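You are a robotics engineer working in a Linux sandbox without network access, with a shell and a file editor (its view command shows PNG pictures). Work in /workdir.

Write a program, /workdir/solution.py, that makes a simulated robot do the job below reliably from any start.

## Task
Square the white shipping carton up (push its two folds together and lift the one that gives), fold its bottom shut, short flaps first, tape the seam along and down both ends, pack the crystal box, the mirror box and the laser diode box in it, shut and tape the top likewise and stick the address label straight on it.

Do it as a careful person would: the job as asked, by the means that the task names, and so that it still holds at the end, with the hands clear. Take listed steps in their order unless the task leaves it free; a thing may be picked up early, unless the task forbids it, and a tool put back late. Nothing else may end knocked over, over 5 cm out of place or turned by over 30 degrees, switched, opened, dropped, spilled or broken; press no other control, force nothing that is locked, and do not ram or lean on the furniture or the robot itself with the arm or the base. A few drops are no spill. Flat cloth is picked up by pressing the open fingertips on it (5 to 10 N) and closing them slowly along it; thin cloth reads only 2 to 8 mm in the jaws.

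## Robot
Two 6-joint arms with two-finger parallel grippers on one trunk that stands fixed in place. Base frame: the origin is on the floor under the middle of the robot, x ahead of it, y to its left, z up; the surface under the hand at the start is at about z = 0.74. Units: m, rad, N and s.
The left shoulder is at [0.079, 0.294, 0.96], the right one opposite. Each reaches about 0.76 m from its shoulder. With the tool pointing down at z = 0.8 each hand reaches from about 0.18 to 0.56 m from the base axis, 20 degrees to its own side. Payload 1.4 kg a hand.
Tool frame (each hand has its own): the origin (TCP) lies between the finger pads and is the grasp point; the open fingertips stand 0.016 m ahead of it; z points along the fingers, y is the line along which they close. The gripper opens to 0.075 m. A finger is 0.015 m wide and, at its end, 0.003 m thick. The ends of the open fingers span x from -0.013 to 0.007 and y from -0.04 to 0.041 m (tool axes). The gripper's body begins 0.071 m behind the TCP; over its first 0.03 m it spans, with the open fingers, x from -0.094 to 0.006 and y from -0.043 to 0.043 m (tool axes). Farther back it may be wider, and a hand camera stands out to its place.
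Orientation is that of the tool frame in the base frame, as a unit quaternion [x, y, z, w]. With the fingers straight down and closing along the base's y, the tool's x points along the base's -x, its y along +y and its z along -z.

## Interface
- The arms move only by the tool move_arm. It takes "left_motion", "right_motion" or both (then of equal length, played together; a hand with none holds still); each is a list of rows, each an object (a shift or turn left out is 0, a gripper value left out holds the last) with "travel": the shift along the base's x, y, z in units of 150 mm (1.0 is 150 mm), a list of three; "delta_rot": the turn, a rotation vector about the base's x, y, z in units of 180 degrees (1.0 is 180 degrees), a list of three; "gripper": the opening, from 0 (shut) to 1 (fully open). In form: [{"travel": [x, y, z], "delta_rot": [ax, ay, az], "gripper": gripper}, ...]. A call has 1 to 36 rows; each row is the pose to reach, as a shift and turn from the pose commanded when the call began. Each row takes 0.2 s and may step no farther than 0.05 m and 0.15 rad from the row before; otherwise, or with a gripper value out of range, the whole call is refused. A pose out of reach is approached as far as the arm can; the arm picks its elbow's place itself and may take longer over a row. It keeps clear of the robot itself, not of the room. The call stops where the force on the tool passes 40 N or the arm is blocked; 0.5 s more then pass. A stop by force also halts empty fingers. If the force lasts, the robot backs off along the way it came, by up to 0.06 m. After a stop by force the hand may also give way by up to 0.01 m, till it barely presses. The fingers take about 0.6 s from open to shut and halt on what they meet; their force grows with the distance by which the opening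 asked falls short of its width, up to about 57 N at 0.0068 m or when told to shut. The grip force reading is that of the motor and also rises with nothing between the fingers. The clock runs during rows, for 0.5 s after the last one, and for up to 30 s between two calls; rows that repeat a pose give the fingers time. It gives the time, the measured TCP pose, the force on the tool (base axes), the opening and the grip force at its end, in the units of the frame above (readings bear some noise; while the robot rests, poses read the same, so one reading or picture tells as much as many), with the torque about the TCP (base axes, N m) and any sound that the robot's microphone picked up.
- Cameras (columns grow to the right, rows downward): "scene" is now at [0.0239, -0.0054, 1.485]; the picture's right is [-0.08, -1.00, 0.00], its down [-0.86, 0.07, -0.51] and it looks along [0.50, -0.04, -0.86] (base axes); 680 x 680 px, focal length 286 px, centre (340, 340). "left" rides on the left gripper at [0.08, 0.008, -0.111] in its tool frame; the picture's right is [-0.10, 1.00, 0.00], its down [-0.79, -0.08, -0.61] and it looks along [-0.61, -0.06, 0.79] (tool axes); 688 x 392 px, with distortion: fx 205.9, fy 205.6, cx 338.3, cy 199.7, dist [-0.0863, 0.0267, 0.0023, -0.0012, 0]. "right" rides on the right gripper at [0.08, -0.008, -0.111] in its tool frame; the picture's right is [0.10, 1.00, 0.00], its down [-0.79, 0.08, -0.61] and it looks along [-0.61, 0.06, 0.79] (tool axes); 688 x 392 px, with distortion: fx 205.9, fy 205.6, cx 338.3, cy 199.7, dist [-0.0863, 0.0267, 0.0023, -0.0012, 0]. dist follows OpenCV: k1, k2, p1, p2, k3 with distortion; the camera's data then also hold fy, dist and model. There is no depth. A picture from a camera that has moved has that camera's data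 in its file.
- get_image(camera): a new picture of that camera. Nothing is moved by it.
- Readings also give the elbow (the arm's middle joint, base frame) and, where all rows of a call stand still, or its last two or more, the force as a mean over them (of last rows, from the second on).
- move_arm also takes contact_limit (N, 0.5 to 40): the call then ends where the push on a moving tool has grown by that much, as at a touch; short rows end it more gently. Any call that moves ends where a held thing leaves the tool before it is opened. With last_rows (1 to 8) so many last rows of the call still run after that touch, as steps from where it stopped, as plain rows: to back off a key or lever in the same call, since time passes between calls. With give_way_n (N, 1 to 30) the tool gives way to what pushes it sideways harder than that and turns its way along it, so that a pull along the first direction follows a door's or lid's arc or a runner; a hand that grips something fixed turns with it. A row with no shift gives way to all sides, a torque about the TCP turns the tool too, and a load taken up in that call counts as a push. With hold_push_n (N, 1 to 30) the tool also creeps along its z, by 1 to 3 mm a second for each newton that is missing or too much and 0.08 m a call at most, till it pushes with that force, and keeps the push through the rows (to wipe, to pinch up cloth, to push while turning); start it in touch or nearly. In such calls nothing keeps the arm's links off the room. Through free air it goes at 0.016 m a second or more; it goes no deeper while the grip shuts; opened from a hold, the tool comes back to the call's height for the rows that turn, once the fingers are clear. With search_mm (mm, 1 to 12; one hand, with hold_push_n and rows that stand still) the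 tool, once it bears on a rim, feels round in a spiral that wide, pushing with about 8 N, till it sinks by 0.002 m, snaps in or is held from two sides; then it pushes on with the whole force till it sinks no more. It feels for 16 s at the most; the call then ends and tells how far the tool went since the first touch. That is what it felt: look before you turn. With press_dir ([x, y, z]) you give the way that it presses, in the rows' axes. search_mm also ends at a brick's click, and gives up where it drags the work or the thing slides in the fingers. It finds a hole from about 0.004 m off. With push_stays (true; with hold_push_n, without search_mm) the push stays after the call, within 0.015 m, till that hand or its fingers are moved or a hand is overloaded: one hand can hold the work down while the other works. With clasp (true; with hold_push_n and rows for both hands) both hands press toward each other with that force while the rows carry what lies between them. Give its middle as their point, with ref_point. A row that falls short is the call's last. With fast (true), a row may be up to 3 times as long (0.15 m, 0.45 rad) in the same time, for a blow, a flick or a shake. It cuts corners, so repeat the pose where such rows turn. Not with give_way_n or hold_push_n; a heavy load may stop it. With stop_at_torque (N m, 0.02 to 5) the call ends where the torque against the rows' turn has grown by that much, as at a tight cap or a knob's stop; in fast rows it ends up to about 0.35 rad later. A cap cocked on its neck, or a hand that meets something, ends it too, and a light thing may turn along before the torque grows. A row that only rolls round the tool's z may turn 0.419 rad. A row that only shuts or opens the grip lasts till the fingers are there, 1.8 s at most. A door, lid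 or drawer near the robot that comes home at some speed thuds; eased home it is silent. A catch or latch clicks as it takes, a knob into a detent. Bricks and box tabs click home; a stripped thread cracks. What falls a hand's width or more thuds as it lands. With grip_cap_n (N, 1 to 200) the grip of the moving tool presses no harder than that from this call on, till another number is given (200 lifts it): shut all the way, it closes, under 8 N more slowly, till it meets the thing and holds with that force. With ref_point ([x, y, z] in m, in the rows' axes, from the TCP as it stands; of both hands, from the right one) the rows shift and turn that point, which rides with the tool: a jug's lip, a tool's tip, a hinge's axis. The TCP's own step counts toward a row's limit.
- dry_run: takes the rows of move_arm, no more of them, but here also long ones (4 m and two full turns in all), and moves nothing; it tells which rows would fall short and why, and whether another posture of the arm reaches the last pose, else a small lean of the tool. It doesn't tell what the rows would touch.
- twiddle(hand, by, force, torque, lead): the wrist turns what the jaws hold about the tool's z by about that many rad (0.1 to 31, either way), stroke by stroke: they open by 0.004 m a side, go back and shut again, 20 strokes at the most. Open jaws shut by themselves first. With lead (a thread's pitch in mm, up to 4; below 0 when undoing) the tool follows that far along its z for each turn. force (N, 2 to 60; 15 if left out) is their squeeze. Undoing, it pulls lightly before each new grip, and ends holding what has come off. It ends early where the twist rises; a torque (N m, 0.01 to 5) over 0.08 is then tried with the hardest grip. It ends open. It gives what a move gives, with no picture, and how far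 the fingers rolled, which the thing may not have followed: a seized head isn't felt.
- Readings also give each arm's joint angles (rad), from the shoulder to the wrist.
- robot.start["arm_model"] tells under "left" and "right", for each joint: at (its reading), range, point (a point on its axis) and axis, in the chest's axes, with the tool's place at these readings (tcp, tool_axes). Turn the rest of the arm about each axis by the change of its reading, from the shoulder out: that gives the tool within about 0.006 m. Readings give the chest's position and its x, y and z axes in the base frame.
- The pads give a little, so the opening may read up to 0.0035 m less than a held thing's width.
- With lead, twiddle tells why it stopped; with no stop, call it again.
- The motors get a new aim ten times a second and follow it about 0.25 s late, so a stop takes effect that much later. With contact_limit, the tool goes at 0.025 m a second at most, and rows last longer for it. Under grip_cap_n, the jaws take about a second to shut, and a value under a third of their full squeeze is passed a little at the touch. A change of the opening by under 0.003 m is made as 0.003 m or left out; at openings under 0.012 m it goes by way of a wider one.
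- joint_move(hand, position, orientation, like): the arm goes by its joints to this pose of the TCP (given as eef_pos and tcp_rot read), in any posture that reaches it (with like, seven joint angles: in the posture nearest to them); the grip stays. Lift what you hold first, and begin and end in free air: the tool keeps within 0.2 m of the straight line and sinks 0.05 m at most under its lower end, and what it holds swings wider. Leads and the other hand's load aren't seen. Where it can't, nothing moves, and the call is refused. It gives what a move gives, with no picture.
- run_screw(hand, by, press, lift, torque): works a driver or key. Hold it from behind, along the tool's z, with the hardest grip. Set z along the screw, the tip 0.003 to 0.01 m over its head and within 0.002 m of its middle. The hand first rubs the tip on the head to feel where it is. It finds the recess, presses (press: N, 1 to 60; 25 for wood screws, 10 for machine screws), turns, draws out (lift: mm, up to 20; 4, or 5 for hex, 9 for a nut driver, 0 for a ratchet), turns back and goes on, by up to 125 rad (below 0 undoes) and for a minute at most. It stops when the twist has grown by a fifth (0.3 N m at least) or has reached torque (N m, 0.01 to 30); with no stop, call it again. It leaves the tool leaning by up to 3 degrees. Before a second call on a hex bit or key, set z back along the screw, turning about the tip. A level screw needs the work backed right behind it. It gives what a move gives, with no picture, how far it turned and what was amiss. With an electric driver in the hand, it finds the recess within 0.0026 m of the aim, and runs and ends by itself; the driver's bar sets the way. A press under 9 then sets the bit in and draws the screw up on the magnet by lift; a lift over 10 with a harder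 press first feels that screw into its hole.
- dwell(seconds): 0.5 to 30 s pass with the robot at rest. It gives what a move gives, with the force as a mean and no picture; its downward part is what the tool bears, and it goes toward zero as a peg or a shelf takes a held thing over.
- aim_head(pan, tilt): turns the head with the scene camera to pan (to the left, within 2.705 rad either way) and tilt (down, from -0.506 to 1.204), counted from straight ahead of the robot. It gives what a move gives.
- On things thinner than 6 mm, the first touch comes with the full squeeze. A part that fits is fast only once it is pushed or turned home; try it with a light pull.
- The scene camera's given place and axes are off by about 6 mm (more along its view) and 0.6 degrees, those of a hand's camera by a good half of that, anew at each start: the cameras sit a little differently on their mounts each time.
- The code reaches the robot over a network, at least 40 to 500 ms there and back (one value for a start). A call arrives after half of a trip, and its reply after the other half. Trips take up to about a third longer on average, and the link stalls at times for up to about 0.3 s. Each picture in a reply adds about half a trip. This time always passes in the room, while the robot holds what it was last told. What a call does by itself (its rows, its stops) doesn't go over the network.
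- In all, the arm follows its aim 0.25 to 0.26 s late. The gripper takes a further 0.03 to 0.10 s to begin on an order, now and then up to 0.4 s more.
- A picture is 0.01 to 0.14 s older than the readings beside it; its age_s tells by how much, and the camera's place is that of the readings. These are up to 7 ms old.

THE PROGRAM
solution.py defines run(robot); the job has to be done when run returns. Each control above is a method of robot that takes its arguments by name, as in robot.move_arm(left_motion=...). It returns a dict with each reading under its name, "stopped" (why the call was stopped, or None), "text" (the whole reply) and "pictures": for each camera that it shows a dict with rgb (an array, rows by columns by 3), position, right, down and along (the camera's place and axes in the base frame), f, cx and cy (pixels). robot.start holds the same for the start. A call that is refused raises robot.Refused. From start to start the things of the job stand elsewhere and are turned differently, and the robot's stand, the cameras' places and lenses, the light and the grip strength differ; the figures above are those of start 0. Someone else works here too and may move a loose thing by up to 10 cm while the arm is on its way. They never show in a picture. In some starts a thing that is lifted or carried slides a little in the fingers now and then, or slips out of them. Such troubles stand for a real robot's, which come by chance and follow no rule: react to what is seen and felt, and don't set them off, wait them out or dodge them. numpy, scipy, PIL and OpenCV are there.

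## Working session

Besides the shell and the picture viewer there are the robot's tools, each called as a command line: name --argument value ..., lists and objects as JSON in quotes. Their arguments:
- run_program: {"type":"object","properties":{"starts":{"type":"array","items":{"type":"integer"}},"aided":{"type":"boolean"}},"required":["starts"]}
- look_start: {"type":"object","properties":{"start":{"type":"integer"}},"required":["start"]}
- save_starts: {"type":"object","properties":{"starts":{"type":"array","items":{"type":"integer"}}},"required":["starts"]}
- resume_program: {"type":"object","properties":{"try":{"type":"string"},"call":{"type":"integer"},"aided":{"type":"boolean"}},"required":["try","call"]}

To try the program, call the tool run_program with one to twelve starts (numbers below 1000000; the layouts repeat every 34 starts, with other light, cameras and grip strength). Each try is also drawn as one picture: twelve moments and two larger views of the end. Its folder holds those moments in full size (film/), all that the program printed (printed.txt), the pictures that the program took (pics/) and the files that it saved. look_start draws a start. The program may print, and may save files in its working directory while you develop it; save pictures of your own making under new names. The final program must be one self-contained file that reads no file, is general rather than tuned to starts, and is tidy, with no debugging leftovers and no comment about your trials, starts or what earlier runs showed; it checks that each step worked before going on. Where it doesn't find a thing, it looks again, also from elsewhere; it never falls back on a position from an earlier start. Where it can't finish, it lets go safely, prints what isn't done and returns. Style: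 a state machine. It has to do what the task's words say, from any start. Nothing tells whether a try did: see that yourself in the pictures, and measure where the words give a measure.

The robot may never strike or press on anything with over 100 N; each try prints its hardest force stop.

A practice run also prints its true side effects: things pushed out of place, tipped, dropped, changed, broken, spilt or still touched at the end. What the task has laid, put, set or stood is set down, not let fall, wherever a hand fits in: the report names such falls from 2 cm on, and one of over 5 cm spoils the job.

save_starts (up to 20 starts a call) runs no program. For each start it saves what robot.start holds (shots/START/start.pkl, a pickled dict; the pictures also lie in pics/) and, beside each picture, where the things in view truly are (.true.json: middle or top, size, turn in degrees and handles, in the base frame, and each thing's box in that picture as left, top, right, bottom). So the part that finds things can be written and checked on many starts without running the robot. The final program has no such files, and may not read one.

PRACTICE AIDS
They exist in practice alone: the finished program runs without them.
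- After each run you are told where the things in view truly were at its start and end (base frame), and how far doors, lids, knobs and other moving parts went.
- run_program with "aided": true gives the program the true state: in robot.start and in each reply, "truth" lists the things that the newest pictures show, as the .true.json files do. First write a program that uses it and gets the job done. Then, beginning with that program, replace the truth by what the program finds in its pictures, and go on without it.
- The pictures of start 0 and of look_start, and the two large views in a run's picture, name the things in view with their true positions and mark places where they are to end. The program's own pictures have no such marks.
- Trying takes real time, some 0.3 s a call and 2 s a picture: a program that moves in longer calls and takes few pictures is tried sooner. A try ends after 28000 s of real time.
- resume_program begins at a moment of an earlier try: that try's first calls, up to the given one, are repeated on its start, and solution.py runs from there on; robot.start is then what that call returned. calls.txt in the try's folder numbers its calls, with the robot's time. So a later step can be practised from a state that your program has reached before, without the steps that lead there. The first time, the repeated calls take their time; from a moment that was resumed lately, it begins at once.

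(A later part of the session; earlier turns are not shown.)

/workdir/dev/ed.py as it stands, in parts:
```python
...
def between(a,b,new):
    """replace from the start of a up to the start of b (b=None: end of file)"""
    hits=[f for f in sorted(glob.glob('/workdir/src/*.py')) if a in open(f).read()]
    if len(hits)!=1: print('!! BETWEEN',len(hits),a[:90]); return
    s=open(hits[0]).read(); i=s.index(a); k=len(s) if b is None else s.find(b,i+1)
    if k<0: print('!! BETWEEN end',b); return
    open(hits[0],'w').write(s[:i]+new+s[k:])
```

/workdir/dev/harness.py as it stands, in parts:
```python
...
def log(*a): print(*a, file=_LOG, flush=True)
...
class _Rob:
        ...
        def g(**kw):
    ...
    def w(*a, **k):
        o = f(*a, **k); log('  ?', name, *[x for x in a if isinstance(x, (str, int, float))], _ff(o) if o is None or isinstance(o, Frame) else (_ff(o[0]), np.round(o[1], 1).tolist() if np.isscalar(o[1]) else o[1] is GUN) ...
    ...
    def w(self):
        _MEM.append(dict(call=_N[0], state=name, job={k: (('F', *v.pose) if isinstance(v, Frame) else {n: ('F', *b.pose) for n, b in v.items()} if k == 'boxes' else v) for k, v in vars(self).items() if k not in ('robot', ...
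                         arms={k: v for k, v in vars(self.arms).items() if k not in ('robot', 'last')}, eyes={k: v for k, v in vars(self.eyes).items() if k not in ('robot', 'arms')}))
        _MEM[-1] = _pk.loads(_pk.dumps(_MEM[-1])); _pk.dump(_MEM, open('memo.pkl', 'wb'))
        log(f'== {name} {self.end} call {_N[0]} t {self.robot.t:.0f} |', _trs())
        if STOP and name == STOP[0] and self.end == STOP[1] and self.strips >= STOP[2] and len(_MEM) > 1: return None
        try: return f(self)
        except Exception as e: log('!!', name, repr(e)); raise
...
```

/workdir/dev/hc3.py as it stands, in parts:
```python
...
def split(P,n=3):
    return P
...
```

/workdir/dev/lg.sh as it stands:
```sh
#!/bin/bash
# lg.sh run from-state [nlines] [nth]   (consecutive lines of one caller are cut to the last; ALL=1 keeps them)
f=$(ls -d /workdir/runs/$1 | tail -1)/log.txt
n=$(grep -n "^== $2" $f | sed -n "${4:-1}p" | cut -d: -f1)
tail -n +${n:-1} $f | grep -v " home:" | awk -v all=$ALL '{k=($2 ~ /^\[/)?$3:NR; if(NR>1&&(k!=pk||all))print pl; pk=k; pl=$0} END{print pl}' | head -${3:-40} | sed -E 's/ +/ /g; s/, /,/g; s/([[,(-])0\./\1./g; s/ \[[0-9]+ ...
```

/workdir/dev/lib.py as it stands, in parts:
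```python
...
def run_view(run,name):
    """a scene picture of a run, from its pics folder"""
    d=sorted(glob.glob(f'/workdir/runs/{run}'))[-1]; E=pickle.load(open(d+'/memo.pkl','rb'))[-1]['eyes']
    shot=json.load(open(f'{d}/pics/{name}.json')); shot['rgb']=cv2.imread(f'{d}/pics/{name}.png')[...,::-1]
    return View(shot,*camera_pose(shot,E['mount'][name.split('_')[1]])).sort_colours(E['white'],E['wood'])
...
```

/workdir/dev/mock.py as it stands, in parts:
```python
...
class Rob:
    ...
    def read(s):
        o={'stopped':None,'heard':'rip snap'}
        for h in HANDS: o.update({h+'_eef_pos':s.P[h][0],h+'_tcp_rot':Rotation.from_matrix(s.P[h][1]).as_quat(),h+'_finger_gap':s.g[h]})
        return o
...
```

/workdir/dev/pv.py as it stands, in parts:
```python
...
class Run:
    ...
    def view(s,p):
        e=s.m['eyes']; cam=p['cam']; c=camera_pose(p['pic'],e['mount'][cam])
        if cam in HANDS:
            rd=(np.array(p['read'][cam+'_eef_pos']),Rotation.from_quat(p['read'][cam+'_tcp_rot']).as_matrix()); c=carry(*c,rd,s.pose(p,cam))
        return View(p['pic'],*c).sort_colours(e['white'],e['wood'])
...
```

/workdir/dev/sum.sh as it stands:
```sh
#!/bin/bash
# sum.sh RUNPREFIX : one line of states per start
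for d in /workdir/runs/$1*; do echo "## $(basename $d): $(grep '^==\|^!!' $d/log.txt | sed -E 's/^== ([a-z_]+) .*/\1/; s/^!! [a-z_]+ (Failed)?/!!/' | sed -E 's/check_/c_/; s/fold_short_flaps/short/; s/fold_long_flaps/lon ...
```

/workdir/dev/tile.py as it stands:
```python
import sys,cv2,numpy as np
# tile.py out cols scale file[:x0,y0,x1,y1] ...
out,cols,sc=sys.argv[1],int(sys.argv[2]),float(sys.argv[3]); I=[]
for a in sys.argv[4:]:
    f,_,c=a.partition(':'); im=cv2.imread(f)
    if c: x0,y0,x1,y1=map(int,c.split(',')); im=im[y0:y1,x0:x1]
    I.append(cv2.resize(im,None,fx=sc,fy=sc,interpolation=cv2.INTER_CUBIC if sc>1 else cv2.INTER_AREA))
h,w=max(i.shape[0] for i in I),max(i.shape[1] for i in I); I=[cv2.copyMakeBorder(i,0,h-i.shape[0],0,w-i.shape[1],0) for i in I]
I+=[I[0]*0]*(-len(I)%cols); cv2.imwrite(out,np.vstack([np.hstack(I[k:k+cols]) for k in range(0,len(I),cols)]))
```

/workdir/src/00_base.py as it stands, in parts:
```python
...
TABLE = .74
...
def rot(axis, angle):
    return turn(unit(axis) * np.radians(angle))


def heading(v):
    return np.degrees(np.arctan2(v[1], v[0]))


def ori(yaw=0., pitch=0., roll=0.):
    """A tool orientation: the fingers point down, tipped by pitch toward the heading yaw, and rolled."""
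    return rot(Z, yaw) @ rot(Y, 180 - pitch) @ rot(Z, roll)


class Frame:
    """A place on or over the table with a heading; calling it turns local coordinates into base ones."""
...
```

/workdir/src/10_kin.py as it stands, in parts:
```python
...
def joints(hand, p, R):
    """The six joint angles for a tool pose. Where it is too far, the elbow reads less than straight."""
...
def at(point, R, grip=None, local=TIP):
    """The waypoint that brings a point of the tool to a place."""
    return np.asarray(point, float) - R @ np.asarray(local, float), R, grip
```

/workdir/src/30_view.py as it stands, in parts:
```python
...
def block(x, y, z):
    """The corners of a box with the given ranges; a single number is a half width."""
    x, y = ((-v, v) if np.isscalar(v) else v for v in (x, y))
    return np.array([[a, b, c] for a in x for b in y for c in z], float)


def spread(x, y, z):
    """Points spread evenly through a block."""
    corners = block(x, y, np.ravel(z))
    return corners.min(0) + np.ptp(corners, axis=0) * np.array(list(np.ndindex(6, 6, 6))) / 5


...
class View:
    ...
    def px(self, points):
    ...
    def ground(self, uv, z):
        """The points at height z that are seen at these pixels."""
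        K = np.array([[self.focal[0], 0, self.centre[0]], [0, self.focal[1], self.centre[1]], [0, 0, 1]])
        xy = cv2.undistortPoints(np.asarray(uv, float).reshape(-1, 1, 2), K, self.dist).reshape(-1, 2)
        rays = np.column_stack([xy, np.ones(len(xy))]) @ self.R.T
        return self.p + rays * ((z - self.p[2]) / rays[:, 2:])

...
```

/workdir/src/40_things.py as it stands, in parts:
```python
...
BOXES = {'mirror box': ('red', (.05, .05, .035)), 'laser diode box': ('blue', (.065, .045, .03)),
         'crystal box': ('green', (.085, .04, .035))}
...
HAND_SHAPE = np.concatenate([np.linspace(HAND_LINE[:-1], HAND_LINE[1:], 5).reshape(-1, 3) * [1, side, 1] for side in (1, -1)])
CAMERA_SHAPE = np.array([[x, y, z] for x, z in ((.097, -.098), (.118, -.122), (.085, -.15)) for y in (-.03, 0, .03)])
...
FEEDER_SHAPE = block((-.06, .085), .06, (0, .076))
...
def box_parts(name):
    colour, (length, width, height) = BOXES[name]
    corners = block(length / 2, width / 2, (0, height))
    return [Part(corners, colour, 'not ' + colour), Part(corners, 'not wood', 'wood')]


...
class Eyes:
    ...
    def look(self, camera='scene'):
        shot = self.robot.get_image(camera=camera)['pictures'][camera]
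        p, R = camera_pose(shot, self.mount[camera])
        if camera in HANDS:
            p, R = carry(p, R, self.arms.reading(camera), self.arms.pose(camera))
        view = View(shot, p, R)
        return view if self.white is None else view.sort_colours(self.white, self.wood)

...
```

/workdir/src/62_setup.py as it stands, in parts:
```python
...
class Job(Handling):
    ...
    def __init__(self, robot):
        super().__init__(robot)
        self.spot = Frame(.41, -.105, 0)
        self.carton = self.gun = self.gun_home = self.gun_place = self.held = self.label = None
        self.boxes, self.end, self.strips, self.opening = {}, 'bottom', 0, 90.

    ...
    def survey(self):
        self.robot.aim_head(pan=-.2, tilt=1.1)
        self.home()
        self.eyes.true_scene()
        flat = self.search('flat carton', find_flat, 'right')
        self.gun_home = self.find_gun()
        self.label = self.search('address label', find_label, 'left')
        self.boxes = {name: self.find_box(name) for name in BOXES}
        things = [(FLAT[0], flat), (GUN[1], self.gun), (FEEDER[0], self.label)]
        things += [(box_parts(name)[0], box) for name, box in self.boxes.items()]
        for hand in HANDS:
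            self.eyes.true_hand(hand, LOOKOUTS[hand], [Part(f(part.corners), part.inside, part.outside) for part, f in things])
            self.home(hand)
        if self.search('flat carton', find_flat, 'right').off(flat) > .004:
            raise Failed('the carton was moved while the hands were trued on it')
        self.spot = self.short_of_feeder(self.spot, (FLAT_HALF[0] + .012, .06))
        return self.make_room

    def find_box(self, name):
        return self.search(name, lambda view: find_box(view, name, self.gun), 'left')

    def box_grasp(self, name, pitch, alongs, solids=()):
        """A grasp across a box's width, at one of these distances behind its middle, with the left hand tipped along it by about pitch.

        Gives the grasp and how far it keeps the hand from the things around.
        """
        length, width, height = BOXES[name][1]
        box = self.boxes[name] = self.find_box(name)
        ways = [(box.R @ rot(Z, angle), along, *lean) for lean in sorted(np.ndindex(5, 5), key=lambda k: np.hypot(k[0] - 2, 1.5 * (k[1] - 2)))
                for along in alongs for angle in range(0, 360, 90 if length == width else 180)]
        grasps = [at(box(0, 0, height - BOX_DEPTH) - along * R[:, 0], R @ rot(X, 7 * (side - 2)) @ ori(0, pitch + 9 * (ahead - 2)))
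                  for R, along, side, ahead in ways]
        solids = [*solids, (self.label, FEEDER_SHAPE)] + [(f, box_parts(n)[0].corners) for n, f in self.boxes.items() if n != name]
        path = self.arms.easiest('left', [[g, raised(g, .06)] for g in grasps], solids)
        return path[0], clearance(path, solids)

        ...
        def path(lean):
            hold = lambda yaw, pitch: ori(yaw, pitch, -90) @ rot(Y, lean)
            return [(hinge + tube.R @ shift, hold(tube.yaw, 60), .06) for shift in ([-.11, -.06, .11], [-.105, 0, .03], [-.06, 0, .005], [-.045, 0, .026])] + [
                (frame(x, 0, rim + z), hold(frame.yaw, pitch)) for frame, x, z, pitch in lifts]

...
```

```bash
cd /workdir; dev/sum.sh 140 | cut -c1-1100;  grep -n "MOVED\|bright" runs/140_start*/log.txt | cut -c1-130
```

```text
## 140_start108:  survey make_roomx3 clear_gun slide_flatx2 square_up !!('the fold did not give') c_square slide_flat square_up !!('the fold did not give') c_square slide_flat square_up c_square stand_up c_standing short long TAPED TIPPED PACKED short long TAPED FINISHED
taped 1.00 1.00; taped 1.00 1.00; taped 1.00 1.00; taped 1.00 1.00; askew 0.48 0.00; 
## 140_start114:  survey make_roomx3 clear_gun slide_flatx2 square_up c_square stand_up c_standing short long tape c_tape turnx3 tape !!('the arm was stopped (stopped in row 27 (right hand): the held thin c_tape tape c_tape TIPPED pack c_packing pack c_packing pack !!('the arm was stopped (stopped in row 3 (left hand): the held thing c_packing pack c_packing short long TAPED FINISHED
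taped 1.00 1.00; taped 0.33 0.00; taped 1.00 1.00; taped 1.00 1.00; taped 1.00 1.00; askew 0.92 0.00; 
## 140_start63:  survey make_roomx2 clear_gun slide_flatx4 square_up c_square stand_up c_standing short long tape c_tape turnx3 tape !!('the arm was stopped (stopped in row 25 (right hand): the held thin c_tape tape c_tape TIPPED PACKED short long TAPED FINISHED
taped 1.00 1.00; taped 0.17 0.00; taped 1.00 1.00; taped 1.00 1.00; taped 1.00 1.00; askew 0.68 0.00; 
## 140_start64:  survey make_roomx2 clear_gun slide_flatx3 square_up c_square stand_up c_standing short long TAPED TIPPED pack c_packing pack c_packing pack !!('the laser diode box is not in the fingers') c_packing pack !!('something is in the way to the laser diode box') c_packing pack !!('the arm was stopped (stopped in row 8 (left hand): the force on th c_packing pack !!('something is in the way to the laser diode box') c_packing pack !!('something is in the way to the laser diode box') c_packing pack !!('something is in the way to the laser diode box') c_packing pack !!('something is in the way to the laser diode box') c_packing
taped 1.00 1.00; taped 1.00 1.00; 
## 140_start66:  survey make_room !!('the laser diode box is not in the fingers') make_roomx3 clear_gun slide_flatx2 square_up !!('the arm was stopped (stopped in row 9 (left hand): the force on th c_square slide_flatx2 square_up c_square stand_up c_standing short long tape c_tape turnx3 tape !!('the arm was stopped (stopped in row 30 (right hand): the held thin c_tape TIPPED PACKED short long TAPED FINISHED
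taped 1.00 1.00; taped 1.00 1.00; taped 1.00 1.00; taped 1.00 1.00; askew -0.39 0.00; 
## 140_start70:  survey make_roomx4 clear_gun slide_flatx12

runs/140_start108/log.txt:815:    bright 252.80469 88.265625
runs/140_start114/log.txt:845:    bright 227.8125 72.078125
runs/140_start63/log.txt:817:    bright 253.0 73.45703
runs/140_start66/log.txt:1303:    bright 206.06836 76.15625
```

```bash
cd /workdir; ALL=1 dev/lg.sh '140_start64' 'pack top' 40 3 | grep -v ODD | cut -c1-125 | head -32; echo; ALL=1 dev/lg.sh '140_start64' 'pack top' 20 4 | grep -v ODD | cut -c1-125 | head -14; grep -n "find_box" runs/140_start64/log.txt | grep laser | cut -c1-100; ls runs/140_start64/pics | tail -8
```

```text
== pack top call 406 t 823 | C[.312,-.069,.792] y91 t90 w90
 ? find_carton 0.103 up False ('(.389,-.068,.5)',90.0) T(.236,-.070,181.0)
 ? find_box laser diode box (.332,.313,30.8) T(.236,-.070,181.0)
 room 0.1503619264319003
 409 :867 l e[-3,0,0] F[0,0,0] g75 | C[.312,-.069,.792] y91 t90 w90
 410 :868 l e[0,1,2] F[0,0,-1] g75 | C[.312,-.069,.792] y91 t90 w90
 ? refine (.330,.315,28.9) T(.236,-.070,181.0)
 412 :873 l e[1,0,2] F[0,0,-1] g75 | C[.312,-.069,.792] y91 t90 w90
 413 :876 l e[0,0,0] F[0,0,0] g0 | C[.312,-.069,.792] y91 t90 w90
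!! pack Failed('the laser diode box is not in the fingers')
 414 :897 r e[1,1,0] F[0,0,0] g50 m15 | C[.312,-.069,.792] y91 t90 w90
 415 :900 r e[0,0,0] F[0,0,0] g62 m15 | C[.312,-.069,.792] y91 t90 w90
 416 :902 r e[-1,3,-5] a13 F[0,0,2] g62 m-12 | C[.312,-.069,.792] y91 t90 w90
 418 :897 l e[0,0,0] F[0,0,0] g0 | C[.312,-.069,.792] y91 t90 w90
 419 :900 l e[-1,0,0] F[0,0,0] g12 | C[.312,-.069,.792] y91 t90 w90
 420 :902 l e[-1,0,-1] F[0,0,1] g12 | C[.312,-.069,.792] y91 t90 w90
== check_packing top call 421 t 850 | C[.312,-.069,.792] y91 t90 w90
 ? find_carton 0.103 up False ('(.389,-.068,.4)',90.0) T(.236,-.070,181.0)
 423 :1690 l e[1,4,0] F[0,-1,-1] g12 | C[.312,-.069,.792] y91 t90 w90
 425 :1692 l e[0,-1,0] F[0,0,0] g12 | C[.312,-.069,.792] y91 t90 w90
== pack top call 427 t 861 | C[.312,-.069,.792] y91 t90 w90
 ? find_carton 0.103 up False ('(.389,-.068,.5)',90.0) T(.236,-.070,181.0)
 ? find_box laser diode box (.319,.385,33.2) T(.236,-.070,181.0)
 room 0.18913092149879018
 430 :867 l e[-7,-39,18] a8 F[0,5,-10] g74 | C[.312,-.069,.792] y91 t90 w90
 431 :868 l e[-5,-41,18] a9 F[0,6,-10] g74 | C[.312,-.069,.792] y91 t90 w90
 ? refine (.315,.393,32.6) T(.236,-.070,181.0)
 433 :873 l e[-4,-49,20] a11 F[0,7,-13] g73 LAG54 | C[.312,-.069,.792] y91 t90 w90
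!! pack Failed('something is in the way to the laser diode box')
 W [27,2] [[-2,-21,16],[1,-1,1]]
 434 :897 r e[0,0,-1] F[0,0,0] g62 m15 | C[.312,-.069,.792] y91 t90 w90
 W [27,1] [[-1,-21,18],[0,1,0]]

== pack top call 427 t 861 | C[.312,-.069,.792] y91 t90 w90
 ? find_carton 0.103 up False ('(.389,-.068,.5)',90.0) T(.236,-.070,181.0)
 ? find_box laser diode box (.319,.385,33.2) T(.236,-.070,181.0)
 room 0.18913092149879018
 430 :867 l e[-7,-39,18] a8 F[0,5,-10] g74 | C[.312,-.069,.792] y91 t90 w90
 431 :868 l e[-5,-41,18] a9 F[0,6,-10] g74 | C[.312,-.069,.792] y91 t90 w90
 ? refine (.315,.393,32.6) T(.236,-.070,181.0)
 433 :873 l e[-4,-49,20] a11 F[0,7,-13] g73 LAG54 | C[.312,-.069,.792] y91 t90 w90
!! pack Failed('something is in the way to the laser diode box')
 W [27,2] [[-2,-21,16],[1,-1,1]]
 434 :897 r e[0,0,-1] F[0,0,0] g62 m15 | C[.312,-.069,.792] y91 t90 w90
 W [27,1] [[-1,-21,18],[0,1,0]]
 435 :900 r e[0,0,-1] F[0,0,0] g74 m15 | C[.312,-.069,.792] y91 t90 w90
 W [28,5] [[-2,-20,19],[-2,2,-4]]
7:  ? find_box laser diode box (0.434,0.097,59.4) T(0.460,-0.092,7.0)
23:  ? find_box laser diode box (0.434,0.097,59.2) T(0.460,-0.092,7.0)
35:  ? find_box laser diode box (0.332,0.313,31.1) T(0.460,-0.092,7.0)
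463:  ? find_box laser diode box (0.332,0.313,30.8) T(0.236,-0.070,181.0)
486:  ? find_box laser diode box (0.319,0.385,33.2) T(0.236,-0.070,181.0)
512:  ? find_box laser diode box (0.319,0.385,33.3) T(0.236,-0.070,181.0)
545:  ? find_box laser diode box (0.317,0.382,34.3) T(0.236,-0.070,181.0)
584:  ? find_box laser diode box (0.317,0.382,34.9) T(0.236,-0.070,181.0)
620:  ? find_box laser diode box (0.316,0.381,34.9) T(0.236,-0.070,181.0)
656:  ? find_box laser diode box (0.316,0.381,34.5) T(0.236,-0.070,181.0)
568_left.json
568_left.png
578_scene.json
578_scene.png
580_left.json
580_left.png
583_scene.json
583_scene.png
```

View /workdir/runs/140_start64/film.png

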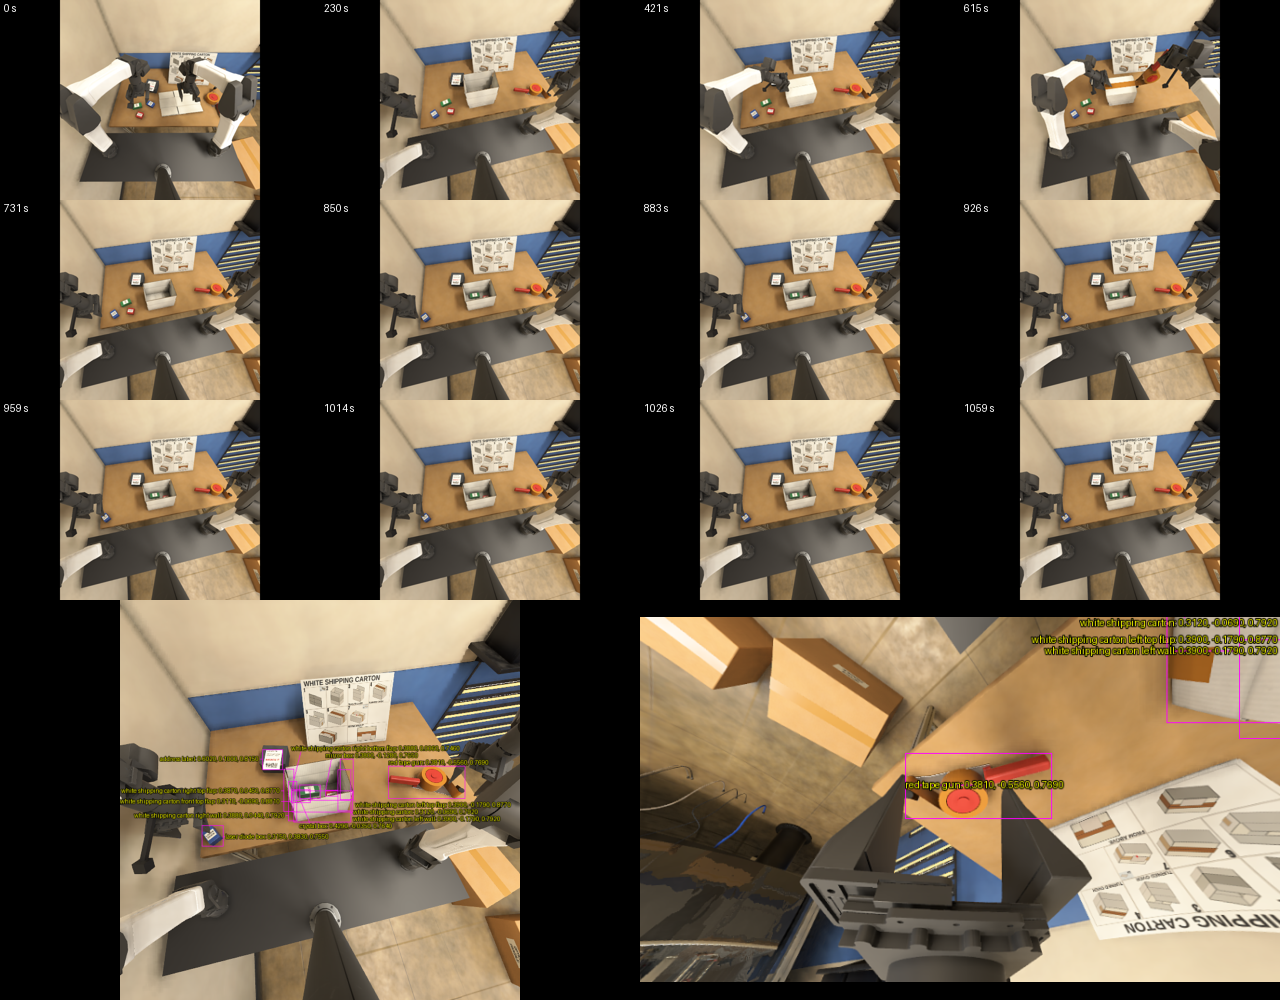

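```bash
cd /workdir; sed -n 1,16p src/40_things.py | cut -c1-220; sed -n 222,245p src/40_things.py | cut -c1-200; python3 dev/tile.py /tmp/a.png 2 1 runs/140_start64/pics/583_scene.png runs/140_start64/pics/580_left.png
```

```text
# ---------------------------------------------------------------- the things

PLATFORM = block((-.0705, .1555), .4047, (.893,))
BODY = [(Frame(0, 0, 0, 0), block((-.1, .172), .43, (0, .857)))]
LONG, WIDE, WALL, FLAP = .1115, .078, .051, .075
BOXES = {'mirror box': ('red', (.05, .05, .035)), 'laser diode box': ('blue', (.065, .045, .03)),
         'crystal box': ('green', (.085, .04, .035))}
FLAT_HALF, FLAT_SHIFT = np.array([.1268, .1833]), .0745
FLAT = [Part(block(*FLAT_HALF, (.0075,)) - block(0, FLAT_HALF[1], (0,))[:, 1:2] * .016 * Z, 'white', 'wood')]
FINGERS = [np.array([[.005, -.001, .016], [.005, .0025, .016], [-.035, 0, -.02], [.006, .0095, -.02]]) * [1, side, 1]
           + side * OPEN / 2 * Y for side in (1, -1)]
HAND_LINE = np.array([(.095, 0, -.1), (.095, .02, -.1), (.006, .043, -.1), (.006, .064, -.055), (.006, .05, -.02), (.007, .041, .016),
                      (-.013, .041, .016), (-.045, .04, -.02), (-.07, .042, -.045), (-.094, .043, -.071), (-.094, 0, -.071)])
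HAND_SHAPE = np.concatenate([np.linspace(HAND_LINE[:-1], HAND_LINE[1:], 5).reshape(-1, 3) * [1, side, 1] for side in (1, -1)])
CAMERA_SHAPE = np.array([[x, y, z] for x, z in ((.097, -.098), (.118, -.122), (.085, -.15)) for y in (-.03, 0, .03)])
    return pose(values) if share > .25 else None


def free_table(view, movable):
    """Gives a function that tells how far points are from the table's edges and from whatever stands on it.

    What lies within the movable sets of corners counts as bare table.
    """
    shades = np.log(cv2.GaussianBlur(view.rgb, (0, 0), 1.2) + 8)
    even = np.linalg.norm(cv2.morphologyEx(shades, cv2.MORPH_GRADIENT, np.ones((3, 3))), axis=2) < .15
    _, labels = cv2.connectedComponents((even & (view.colours['bare'] > .4)).astype(np.uint8), connectivity=4)
    grid = np.stack(np.meshgrid(np.arange(-.4, 1., .005), np.arange(-1., .8, .005), [TABLE], indexing='ij'), -1)[:, :, 0]
    pixels = np.clip(view.px(grid).round().astype(int), 0, np.array(labels.shape[::-1]) - 1)
    near = labels[pixels[130:220, 100:260, 1], pixels[130:220, 100:260, 0]]
    bare = (labels == np.bincount(near[near > 0]).argmax()).astype(np.uint8)
    table = cv2.fillConvexPoly(np.zeros_like(bare), cv2.convexHull(cv2.findNonZero(bare)), 1)
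    for corners in movable:
        hull = cv2.convexHull(view.px(corners).astype(np.int32))
        cv2.polylines(cv2.fillConvexPoly(bare, hull, 1), [hull], True, 1, 18)
    bare = cv2.morphologyEx(bare, cv2.MORPH_CLOSE, np.ones((5, 5))) & table
    distance = .005 * cv2.distanceTransform(bare[pixels[..., 1], pixels[..., 0]], cv2.DIST_L2, 5)
    return lambda points: sample(distance, ((np.reshape(points, (-1, 3)) - grid[0, 0]) / .005)[:, 1::-1])
```

View /tmp/a.png

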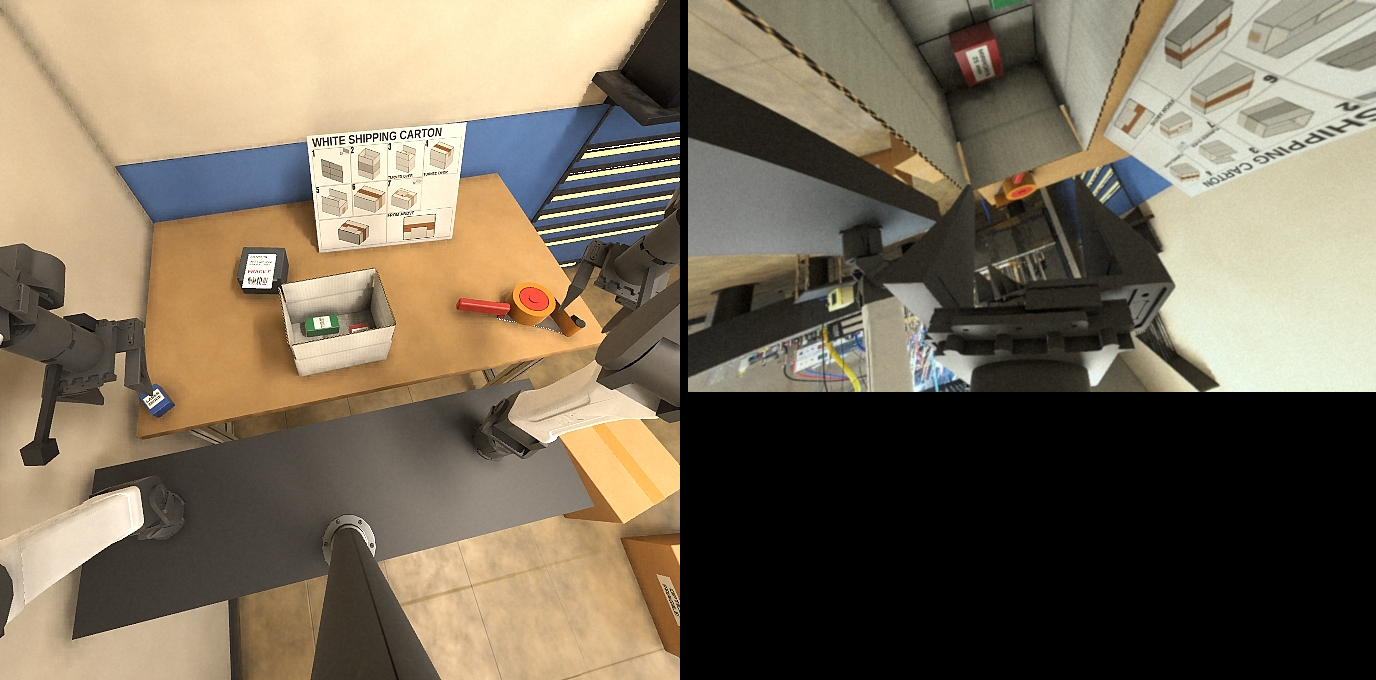

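```bash
cd /workdir; grep -n "def \|^class " src/30_view.py src/00_base.py | cut -c1-150; cat dev/lib.py | cut -c1-200; ls runs | wc -l; ls runs | sed 's/.*start//' | awk '{print $1%34}' | sort -n | uniq | wc -l
```

```text
src/30_view.py:4:def ramp(value, low, high):
src/30_view.py:8:def sample(image, uv):
src/30_view.py:14:def block(x, y, z):
src/30_view.py:20:def spread(x, y, z):
src/30_view.py:26:def disc(x, y, radius, heights):
src/30_view.py:30:class Part:
src/30_view.py:36:    def __init__(self, corners, inside, outside, hidden=None):
src/30_view.py:40:def camera_pose(shot, mount):
src/30_view.py:46:class View:
src/30_view.py:49:    def __init__(self, shot, p, R):
src/30_view.py:56:    def as_from(self, p, R):
src/30_view.py:60:    def px(self, points):
src/30_view.py:71:    def ground(self, uv, z):
src/30_view.py:78:    def sort_colours(self, white, wood):
src/30_view.py:99:    def map(self, colour):
src/30_view.py:102:    def share(self, colour, points):
src/30_view.py:106:    def outline(self, part, place, spacing=4.):
src/30_view.py:129:    def edges(self, part, uv, normals, reach):
src/30_view.py:148:    def locate(self, parts, near, radius, turns, step=.008, gap=3.):
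src/30_view.py:170:    def patches(self, colour, z, least_area, hands=HANDS):
src/30_view.py:183:def fit(cases, guess, spread, reaches=(6, 4, 2.5)):
src/30_view.py:203:        def misses(v):
src/30_view.py:207:        def costs(v):
src/00_base.py:18:def unit(v):
src/00_base.py:22:def cap(v, most):
src/00_base.py:26:def wrap(angle, period=360.):
src/00_base.py:30:def sin(angle):
src/00_base.py:34:def cos(angle):
src/00_base.py:38:def turn(rotvec):
src/00_base.py:42:def rotvec(R):
src/00_base.py:46:def rot(axis, angle):
src/00_base.py:50:def heading(v):
src/00_base.py:54:def ori(yaw=0., pitch=0., roll=0.):
src/00_base.py:59:class Frame:
src/00_base.py:62:    def __init__(self, x, y, yaw, z=TABLE):
src/00_base.py:65:    def __call__(self, x, y=None, z=0.):
src/00_base.py:68:    def local(self, points):
src/00_base.py:71:    def raised(self, height):
src/00_base.py:74:    def off(self, other):
src/00_base.py:78:    def pose(self):
import glob,sys,pickle
exec(''.join(open(f).read() for f in sorted(glob.glob('/workdir/src/[0-5]*.py'))))
log=lambda *a:None
def views(run,cam='scene'):
    d=sorted(glob.glob(f'/workdir/runs/{run}'))[-1]; M=pickle.load(open(d+'/memo.pkl','rb'))[-1]; E=M['eyes']
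    for i,p in enumerate(pickle.load(open(d+'/pics.pkl','rb'))):
        if p['cam']!=cam or p['who'].startswith('survey') or '<survey' in p['who']: continue
        P,R=camera_pose(p['pic'],E['mount'][cam])
        if cam!='scene':
            rd=np.array(p['read'][cam+'_eef_pos']),Rotation.from_quat(p['read'][cam+'_tcp_rot']).as_matrix(); e=M['arms']['error'][cam]
            a,b=tool_pose(cam,joints(cam,*rd)+e[:6]); p['tool']=(a+e[6:],b); P,R=carry(P,R,rd,p['tool'])
        yield i,View(p['pic'],P,R).sort_colours(E['white'],E['wood']),p
import json,re
def run_view(run,name):
    """a scene picture of a run, from its pics folder"""
    d=sorted(glob.glob(f'/workdir/runs/{run}'))[-1]; E=pickle.load(open(d+'/memo.pkl','rb'))[-1]['eyes']
    shot=json.load(open(f'{d}/pics/{name}.json')); shot['rgb']=cv2.imread(f'{d}/pics/{name}.png')[...,::-1]
    return View(shot,*camera_pose(shot,E['mount'][name.split('_')[1]])).sort_colours(E['white'],E['wood'])
def job_of(run,k=1):
    d=sorted(glob.glob(f'/workdir/runs/{run}'))[-1]; return pickle.load(open(d+'/memo.pkl','rb'))[k]['job']
import os
def pic_after(run,call):
    """the name of the first picture taken after a call"""
    d=sorted(glob.glob(f'/workdir/runs/{run}'))[-1]
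    calls=[int(l.split()[0]) for l in open(d+'/calls.txt') if 'get_image' in l]
    pics=sorted({f[:-4] for f in os.listdir(d+'/pics') if f.endswith('.png')},key=lambda f:int(f.split('_')[0]))[-len(calls):]
    return next((p for c,p in zip(calls,pics) if c>call),None)
210
34
```

```bash
cd /workdir; python3 - <<'E'
import sys; sys.path.insert(0,'dev'); from ed import *
between('def free_table(view, movable):','    for corners in movable:','''def bare_table(view):
    """The pixels that show the bare table top."""
    shades = np.log(cv2.GaussianBlur(view.rgb, (0, 0), 1.2) + 8)
    even = np.linalg.norm(cv2.morphologyEx(shades, cv2.MORPH_GRADIENT, np.ones((3, 3))), axis=2) < .15
    _, labels = cv2.connectedComponents((even & (view.colours['bare'] > .4)).astype(np.uint8), connectivity=4)
    u, v = view.px(spread((.25, .7), (-.5, .3), TABLE, 90)).round().astype(int).T
    near = labels[v.clip(0, len(labels) - 1), u.clip(0, labels.shape[1] - 1)]
    return (labels == np.bincount(near[near > 0]).argmax()).astype(np.uint8)


def left_wall(view):
    """A solid for the wall that may stand at the table's left end."""
    hull = view.ground(cv2.convexHull(cv2.findNonZero(bare_table(view)))[:, 0].astype(float), TABLE)
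    corners = cv2.boxPoints(cv2.minAreaRect(hull[:, :2].astype(np.float32)))
    along = max((corners[i] - corners[i - 1] for i in range(4)), key=lambda side: side[1])
    return Frame(*corners.mean(0) + along / 2, heading(along)), block((.01, 1), 1, (0, 1))


def free_table(view, movable):
    """Gives a function that tells how far points are from the table's edges and from whatever stands on it.

    What lies within the movable sets of corners counts as bare table.
    """
    bare = bare_table(view)
    grid = np.stack(np.meshgrid(np.arange(-.4, 1., .005), np.arange(-1., .8, .005), [TABLE], indexing='ij'), -1)[:, :, 0]
    pixels = np.clip(view.px(grid).round().astype(int), 0, np.array(bare.shape[::-1]) - 1)
    table = cv2.fillConvexPoly(np.zeros_like(bare), cv2.convexHull(cv2.findNonZero(bare)), 1)
''')
E
sed -n 20,25p src/30_view.py; sed -n 71,77p src/30_view.py; grep -n "def free_table" -A14 src/40_things.py | tail -6
```

```text
def spread(x, y, z):
    """Points spread evenly through a block."""
    corners = block(x, y, np.ravel(z))
    return corners.min(0) + np.ptp(corners, axis=0) * np.array(list(np.ndindex(6, 6, 6))) / 5


    def ground(self, uv, z):
        """The points at height z that are seen at these pixels."""
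        K = np.array([[self.focal[0], 0, self.centre[0]], [0, self.focal[1], self.centre[1]], [0, 0, 1]])
        xy = cv2.undistortPoints(np.asarray(uv, float).reshape(-1, 1, 2), K, self.dist).reshape(-1, 2)
        rays = np.column_stack([xy, np.ones(len(xy))]) @ self.R.T
        return self.p + rays * ((z - self.p[2]) / rays[:, 2:])

252-    for corners in movable:
253-        hull = cv2.convexHull(view.px(corners).astype(np.int32))
254-        cv2.polylines(cv2.fillConvexPoly(bare, hull, 1), [hull], True, 1, 18)
255-    bare = cv2.morphologyEx(bare, cv2.MORPH_CLOSE, np.ones((5, 5))) & table
256-    distance = .005 * cv2.distanceTransform(bare[pixels[..., 1], pixels[..., 0]], cv2.DIST_L2, 5)
257-    return lambda points: sample(distance, ((np.reshape(points, (-1, 3)) - grid[0, 0]) / .005)[:, 1::-1])
```

```bash
cd /workdir; python3 - <<'E'
import sys; sys.path.insert(0,'dev'); from ed import *
sub("TABLE, 90)).round()","TABLE)).round()")
exec(open('dev/lib.py').read())
seen={}
for d in sorted(glob.glob('runs/1[0-4]*')+glob.glob('runs/09*')):
    n=int(d.split('start')[1])%34
    ps=sorted(glob.glob(d+'/pics/*scene.png'),key=lambda f:int(os.path.basename(f).split('_')[0]))
    if len(ps)<4 or len(seen.get(n,[]))>=3: continue
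    for f in (ps[1],ps[-1]):
        try:
            v=run_view(os.path.basename(d),os.path.basename(f)[:-4]); w=left_wall(v)[0]
            # y of the wall at x=.35
            y=w.p[1]-(.35-w.p[0])*w.R[0,0]/w.R[1,0]
            seen.setdefault(n,[]).append(f'{y:.3f}/{w.yaw:.0f}')
        except Exception as e: seen.setdefault(n,[]).append(repr(e)[:30])
for n in sorted(seen): print(n,*seen[n])
E
```

```text
0 0.430/90 -0.112/90 0.431/90 0.431/90
1 0.430/90 -0.072/90 0.431/90 0.431/90
2 0.467/45 0.465/45 0.469/45 0.470/45
3 0.430/90 0.430/90
4 0.429/90 0.429/90 0.429/90 0.429/90
5 0.477/90 0.476/90
6 0.479/90 0.479/90 0.480/90 0.480/90
7 0.430/90 -0.091/90 0.430/90 0.429/90
8 0.429/90 0.430/90 0.429/90 0.429/90
9 0.527/90 0.527/90 0.527/90 0.526/90
10 0.480/90 0.481/90
11 0.428/90 -0.117/90 0.428/90 0.434/89
12 0.430/90 0.430/90 0.429/90 0.429/90
13 0.429/90 0.429/90
14 0.428/90 0.429/90 0.427/90 0.428/90
15 0.529/90 0.530/90 0.530/90 0.529/90
16 0.428/90 0.428/90
17 0.526/90 0.526/90
18 0.478/90 0.478/90 0.478/90 0.478/90
19 0.428/90 0.428/90
20 0.431/90 0.431/90 0.431/90 0.430/90
21 -0.041/90 0.528/90 -0.041/90 0.527/90
22 0.478/90 0.478/90
23 0.044/90 0.528/90 0.526/90 0.345/90
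24 0.478/90 0.478/90 0.479/90 0.480/90
25 0.430/90 0.429/90
26 0.431/90 0.431/90
27 0.428/90 0.428/90
28 0.429/90 0.429/90
29 0.429/90 0.429/90
30 0.428/90 0.429/90
31 0.527/90 0.528/90 0.526/90 0.528/90
32 0.430/90 0.430/90
33 0.608/45 0.608/45 0.606/45 0.605/45
```

```bash
cd /workdir; python3 - <<'E'
import sys; sys.path.insert(0,'dev'); from ed import *
sub("""        solids = [*solids, (self.label, FEEDER_SHAPE)] + [(f, box_parts(n)[0].corners) for n, f in self.boxes.items() if n != name]
""","""        solids = [*solids, self.wall, (self.label, FEEDER_SHAPE)] + [(f, box_parts(n)[0].corners) for n, f in self.boxes.items() if n != name]
""")
sub("self.held = self.label = None","self.held = self.label = self.wall = None")
sub("""        self.boxes = {name: self.find_box(name) for name in BOXES}
""","""        self.boxes, self.wall = {name: self.find_box(name) for name in BOXES}, left_wall(self.eyes.look())
""")
exec(open('dev/lib.py').read())
box=Frame(.319,.385,33.2)
for ang in (0,180):
    R=box.R@rot(Z,ang); g=at(box(0,0,.014)+.013*R[:,0],R@ori(0,6))
    P=g[0]+np.r_[HAND_SHAPE,CAMERA_SHAPE]@g[1].T
    print(ang,P[P[:,1].argmax()], np.round(np.degrees(joints('left',*g[:2]))))
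E
grep -n "def job\|Frame" dev/harness.py | cut -c1-120
```

```text
0 [0.37694816 0.47430864 0.85034908] [ 20.  25. 126.  23.   1. -13.]
180 [0.40196272 0.47514167 0.87890966] [ 16.  16. 141.  29.  -2. 163.]
77:        o = f(*a, **k); log('  ?', name, *[x for x in a if isinstance(x, (str, int, float))], _ff(o) if o is None or 
83:        _MEM.append(dict(call=_N[0], state=name, job={k: (('F', *v.pose) if isinstance(v, Frame) else {n: ('F', *b.po
95:        m = _pk.loads(_b64.b64decode(RESUME)); _N[0] = m['call']; un = lambda v: Frame(*v[1:]) if isinstance(v, tuple
```

```bash
cd /workdir; grep -n "slide_flat bottom\|find_flat" runs/140_start70/log.txt | cut -c1-100 | grep find_flat | tail -14; ALL=1 dev/lg.sh '140_start70' 'slide_flat' 14 11 | cut -c1-170; sed -n '/def slide_flat/,/def square_up/p' src/62_setup.py | tail -14
```

```text
3:  ? find_flat (0.398,-0.352,-41.3) 
21:  ? find_flat (0.398,-0.352,-41.3) T(0.448,-0.299,-42.0)
68:  ? find_flat (0.398,-0.352,-41.4) T(0.448,-0.299,-42.0)
84:  ? find_flat (0.284,-0.169,-42.7) T(0.334,-0.117,-43.0)
101:  ? find_flat (0.248,-0.172,-31.9) T(0.287,-0.112,-32.0)
118:  ? find_flat (0.243,-0.177,-31.0) T(0.281,-0.116,-31.0)
135:  ? find_flat (0.243,-0.177,-30.9) T(0.281,-0.116,-31.0)
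152:  ? find_flat (0.244,-0.177,-30.4) T(0.281,-0.115,-31.0)
169:  ? find_flat (0.245,-0.177,-30.0) T(0.282,-0.115,-31.0)
186:  ? find_flat (0.245,-0.177,-29.9) T(0.282,-0.115,-30.0)
203:  ? find_flat (0.252,-0.177,-27.6) T(0.287,-0.114,-28.0)
220:  ? find_flat (0.251,-0.179,-22.4) T(0.279,-0.113,-23.0)
237:  ? find_flat (0.256,-0.180,-23.1) T(0.285,-0.114,-24.0)
254:  ? find_flat (0.258,-0.181,-22.3) T(0.287,-0.114,-23.0)
== slide_flat bottom call 234 t 332 | C[.285,-.114,.742] y-114 w2
 ? find_flat (.256,-.180,-23.1) T(.285,-.114,-24.0)
 dry []
 dry []
 238 :1257 l e[-1,0,2] F[0,0,-1] g0 m16 r e[0,0,0] F[0,0,0] g0 m14 | C[.285,-.114,.742] y-114 w2
 239 :1258 l e[0,-2,4] F[0,0,-2] g0 m12 r e[0,0,1] F[0,0,-2] g0 m7 | C[.285,-.114,.742] y-114 w2
 240 :1259 l e[-2,3,4] F[0,0,-7] g0 m12 r e[-5,1,-2] F[0,0,-1] g0 m7 | C[.285,-.114,.742] y-114 w2
 241 :1260 l e[0,0,0] F[0,0,-4] g0 m11 r e[-2,1,-2] F[0,0,-1] g0 m5 | C[.285,-.114,.742] y-114 w2
 242 :1260 l e[0,-2,0] F[0,0,-4] g0 m11 r e[-12,-1,-1] F[1,0,-1] g0 m19 | C[.287,-.114,.742] y-113 w2
 243 :1260 l e[0,-2,0] F[0,0,-4] g0 m11 r e[5,0,0] F[0,0,-1] g0 | C[.287,-.114,.742] y-113 w2
 244 :1260 l e[0,-1,0] F[0,0,-4] g0 m11 r e[1,1,-1] F[0,0,1] g0 | C[.287,-.114,.742] y-113 w2
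 245 :1260 l e[0,0,0] F[0,0,-5] g0 m12 r e[1,0,1] F[0,0,0] g0 | C[.287,-.114,.742] y-113 w2
 246 :1260 l e[-1,3,0] F[0,0,-5] g0 m12 r e[-1,0,0] F[0,0,0] g0 | C[.287,-.114,.742] y-113 w2
 247 :1260 l e[-2,2,0] F[0,0,-5] g0 m12 r e[0,0,0] F[0,0,0] g0 | C[.287,-.114,.742] y-113 w2
        arms.move(.02, **pinches(target, opening, -.008, .12, 18, .05))

    def shove_carton(self, rim, target):
        """Slides the shut carton along between both hands."""
        def clasps(frame, *steps):
            return {h: [clasp(frame.raised(z), h, *step) for z, *step in steps] for h in HANDS}

        self.arms.move(by_joints=True, **clasps(rim, (.03, 20, .03, 0)))
        self.arms.move(.015, **clasps(rim, (-.03, 0, .018, 0), (-.03, 0, .005, 0)))
        for frame in (rim, target):
            self.arms.move(.006, .04, hold=1, **clasps(frame, (-.03, 0, 0, 7)))
        self.arms.move(.012, **clasps(target, (-.03, 0, .018, 0), (.03, 20, .03, 0)))

    def square_up(self):
```

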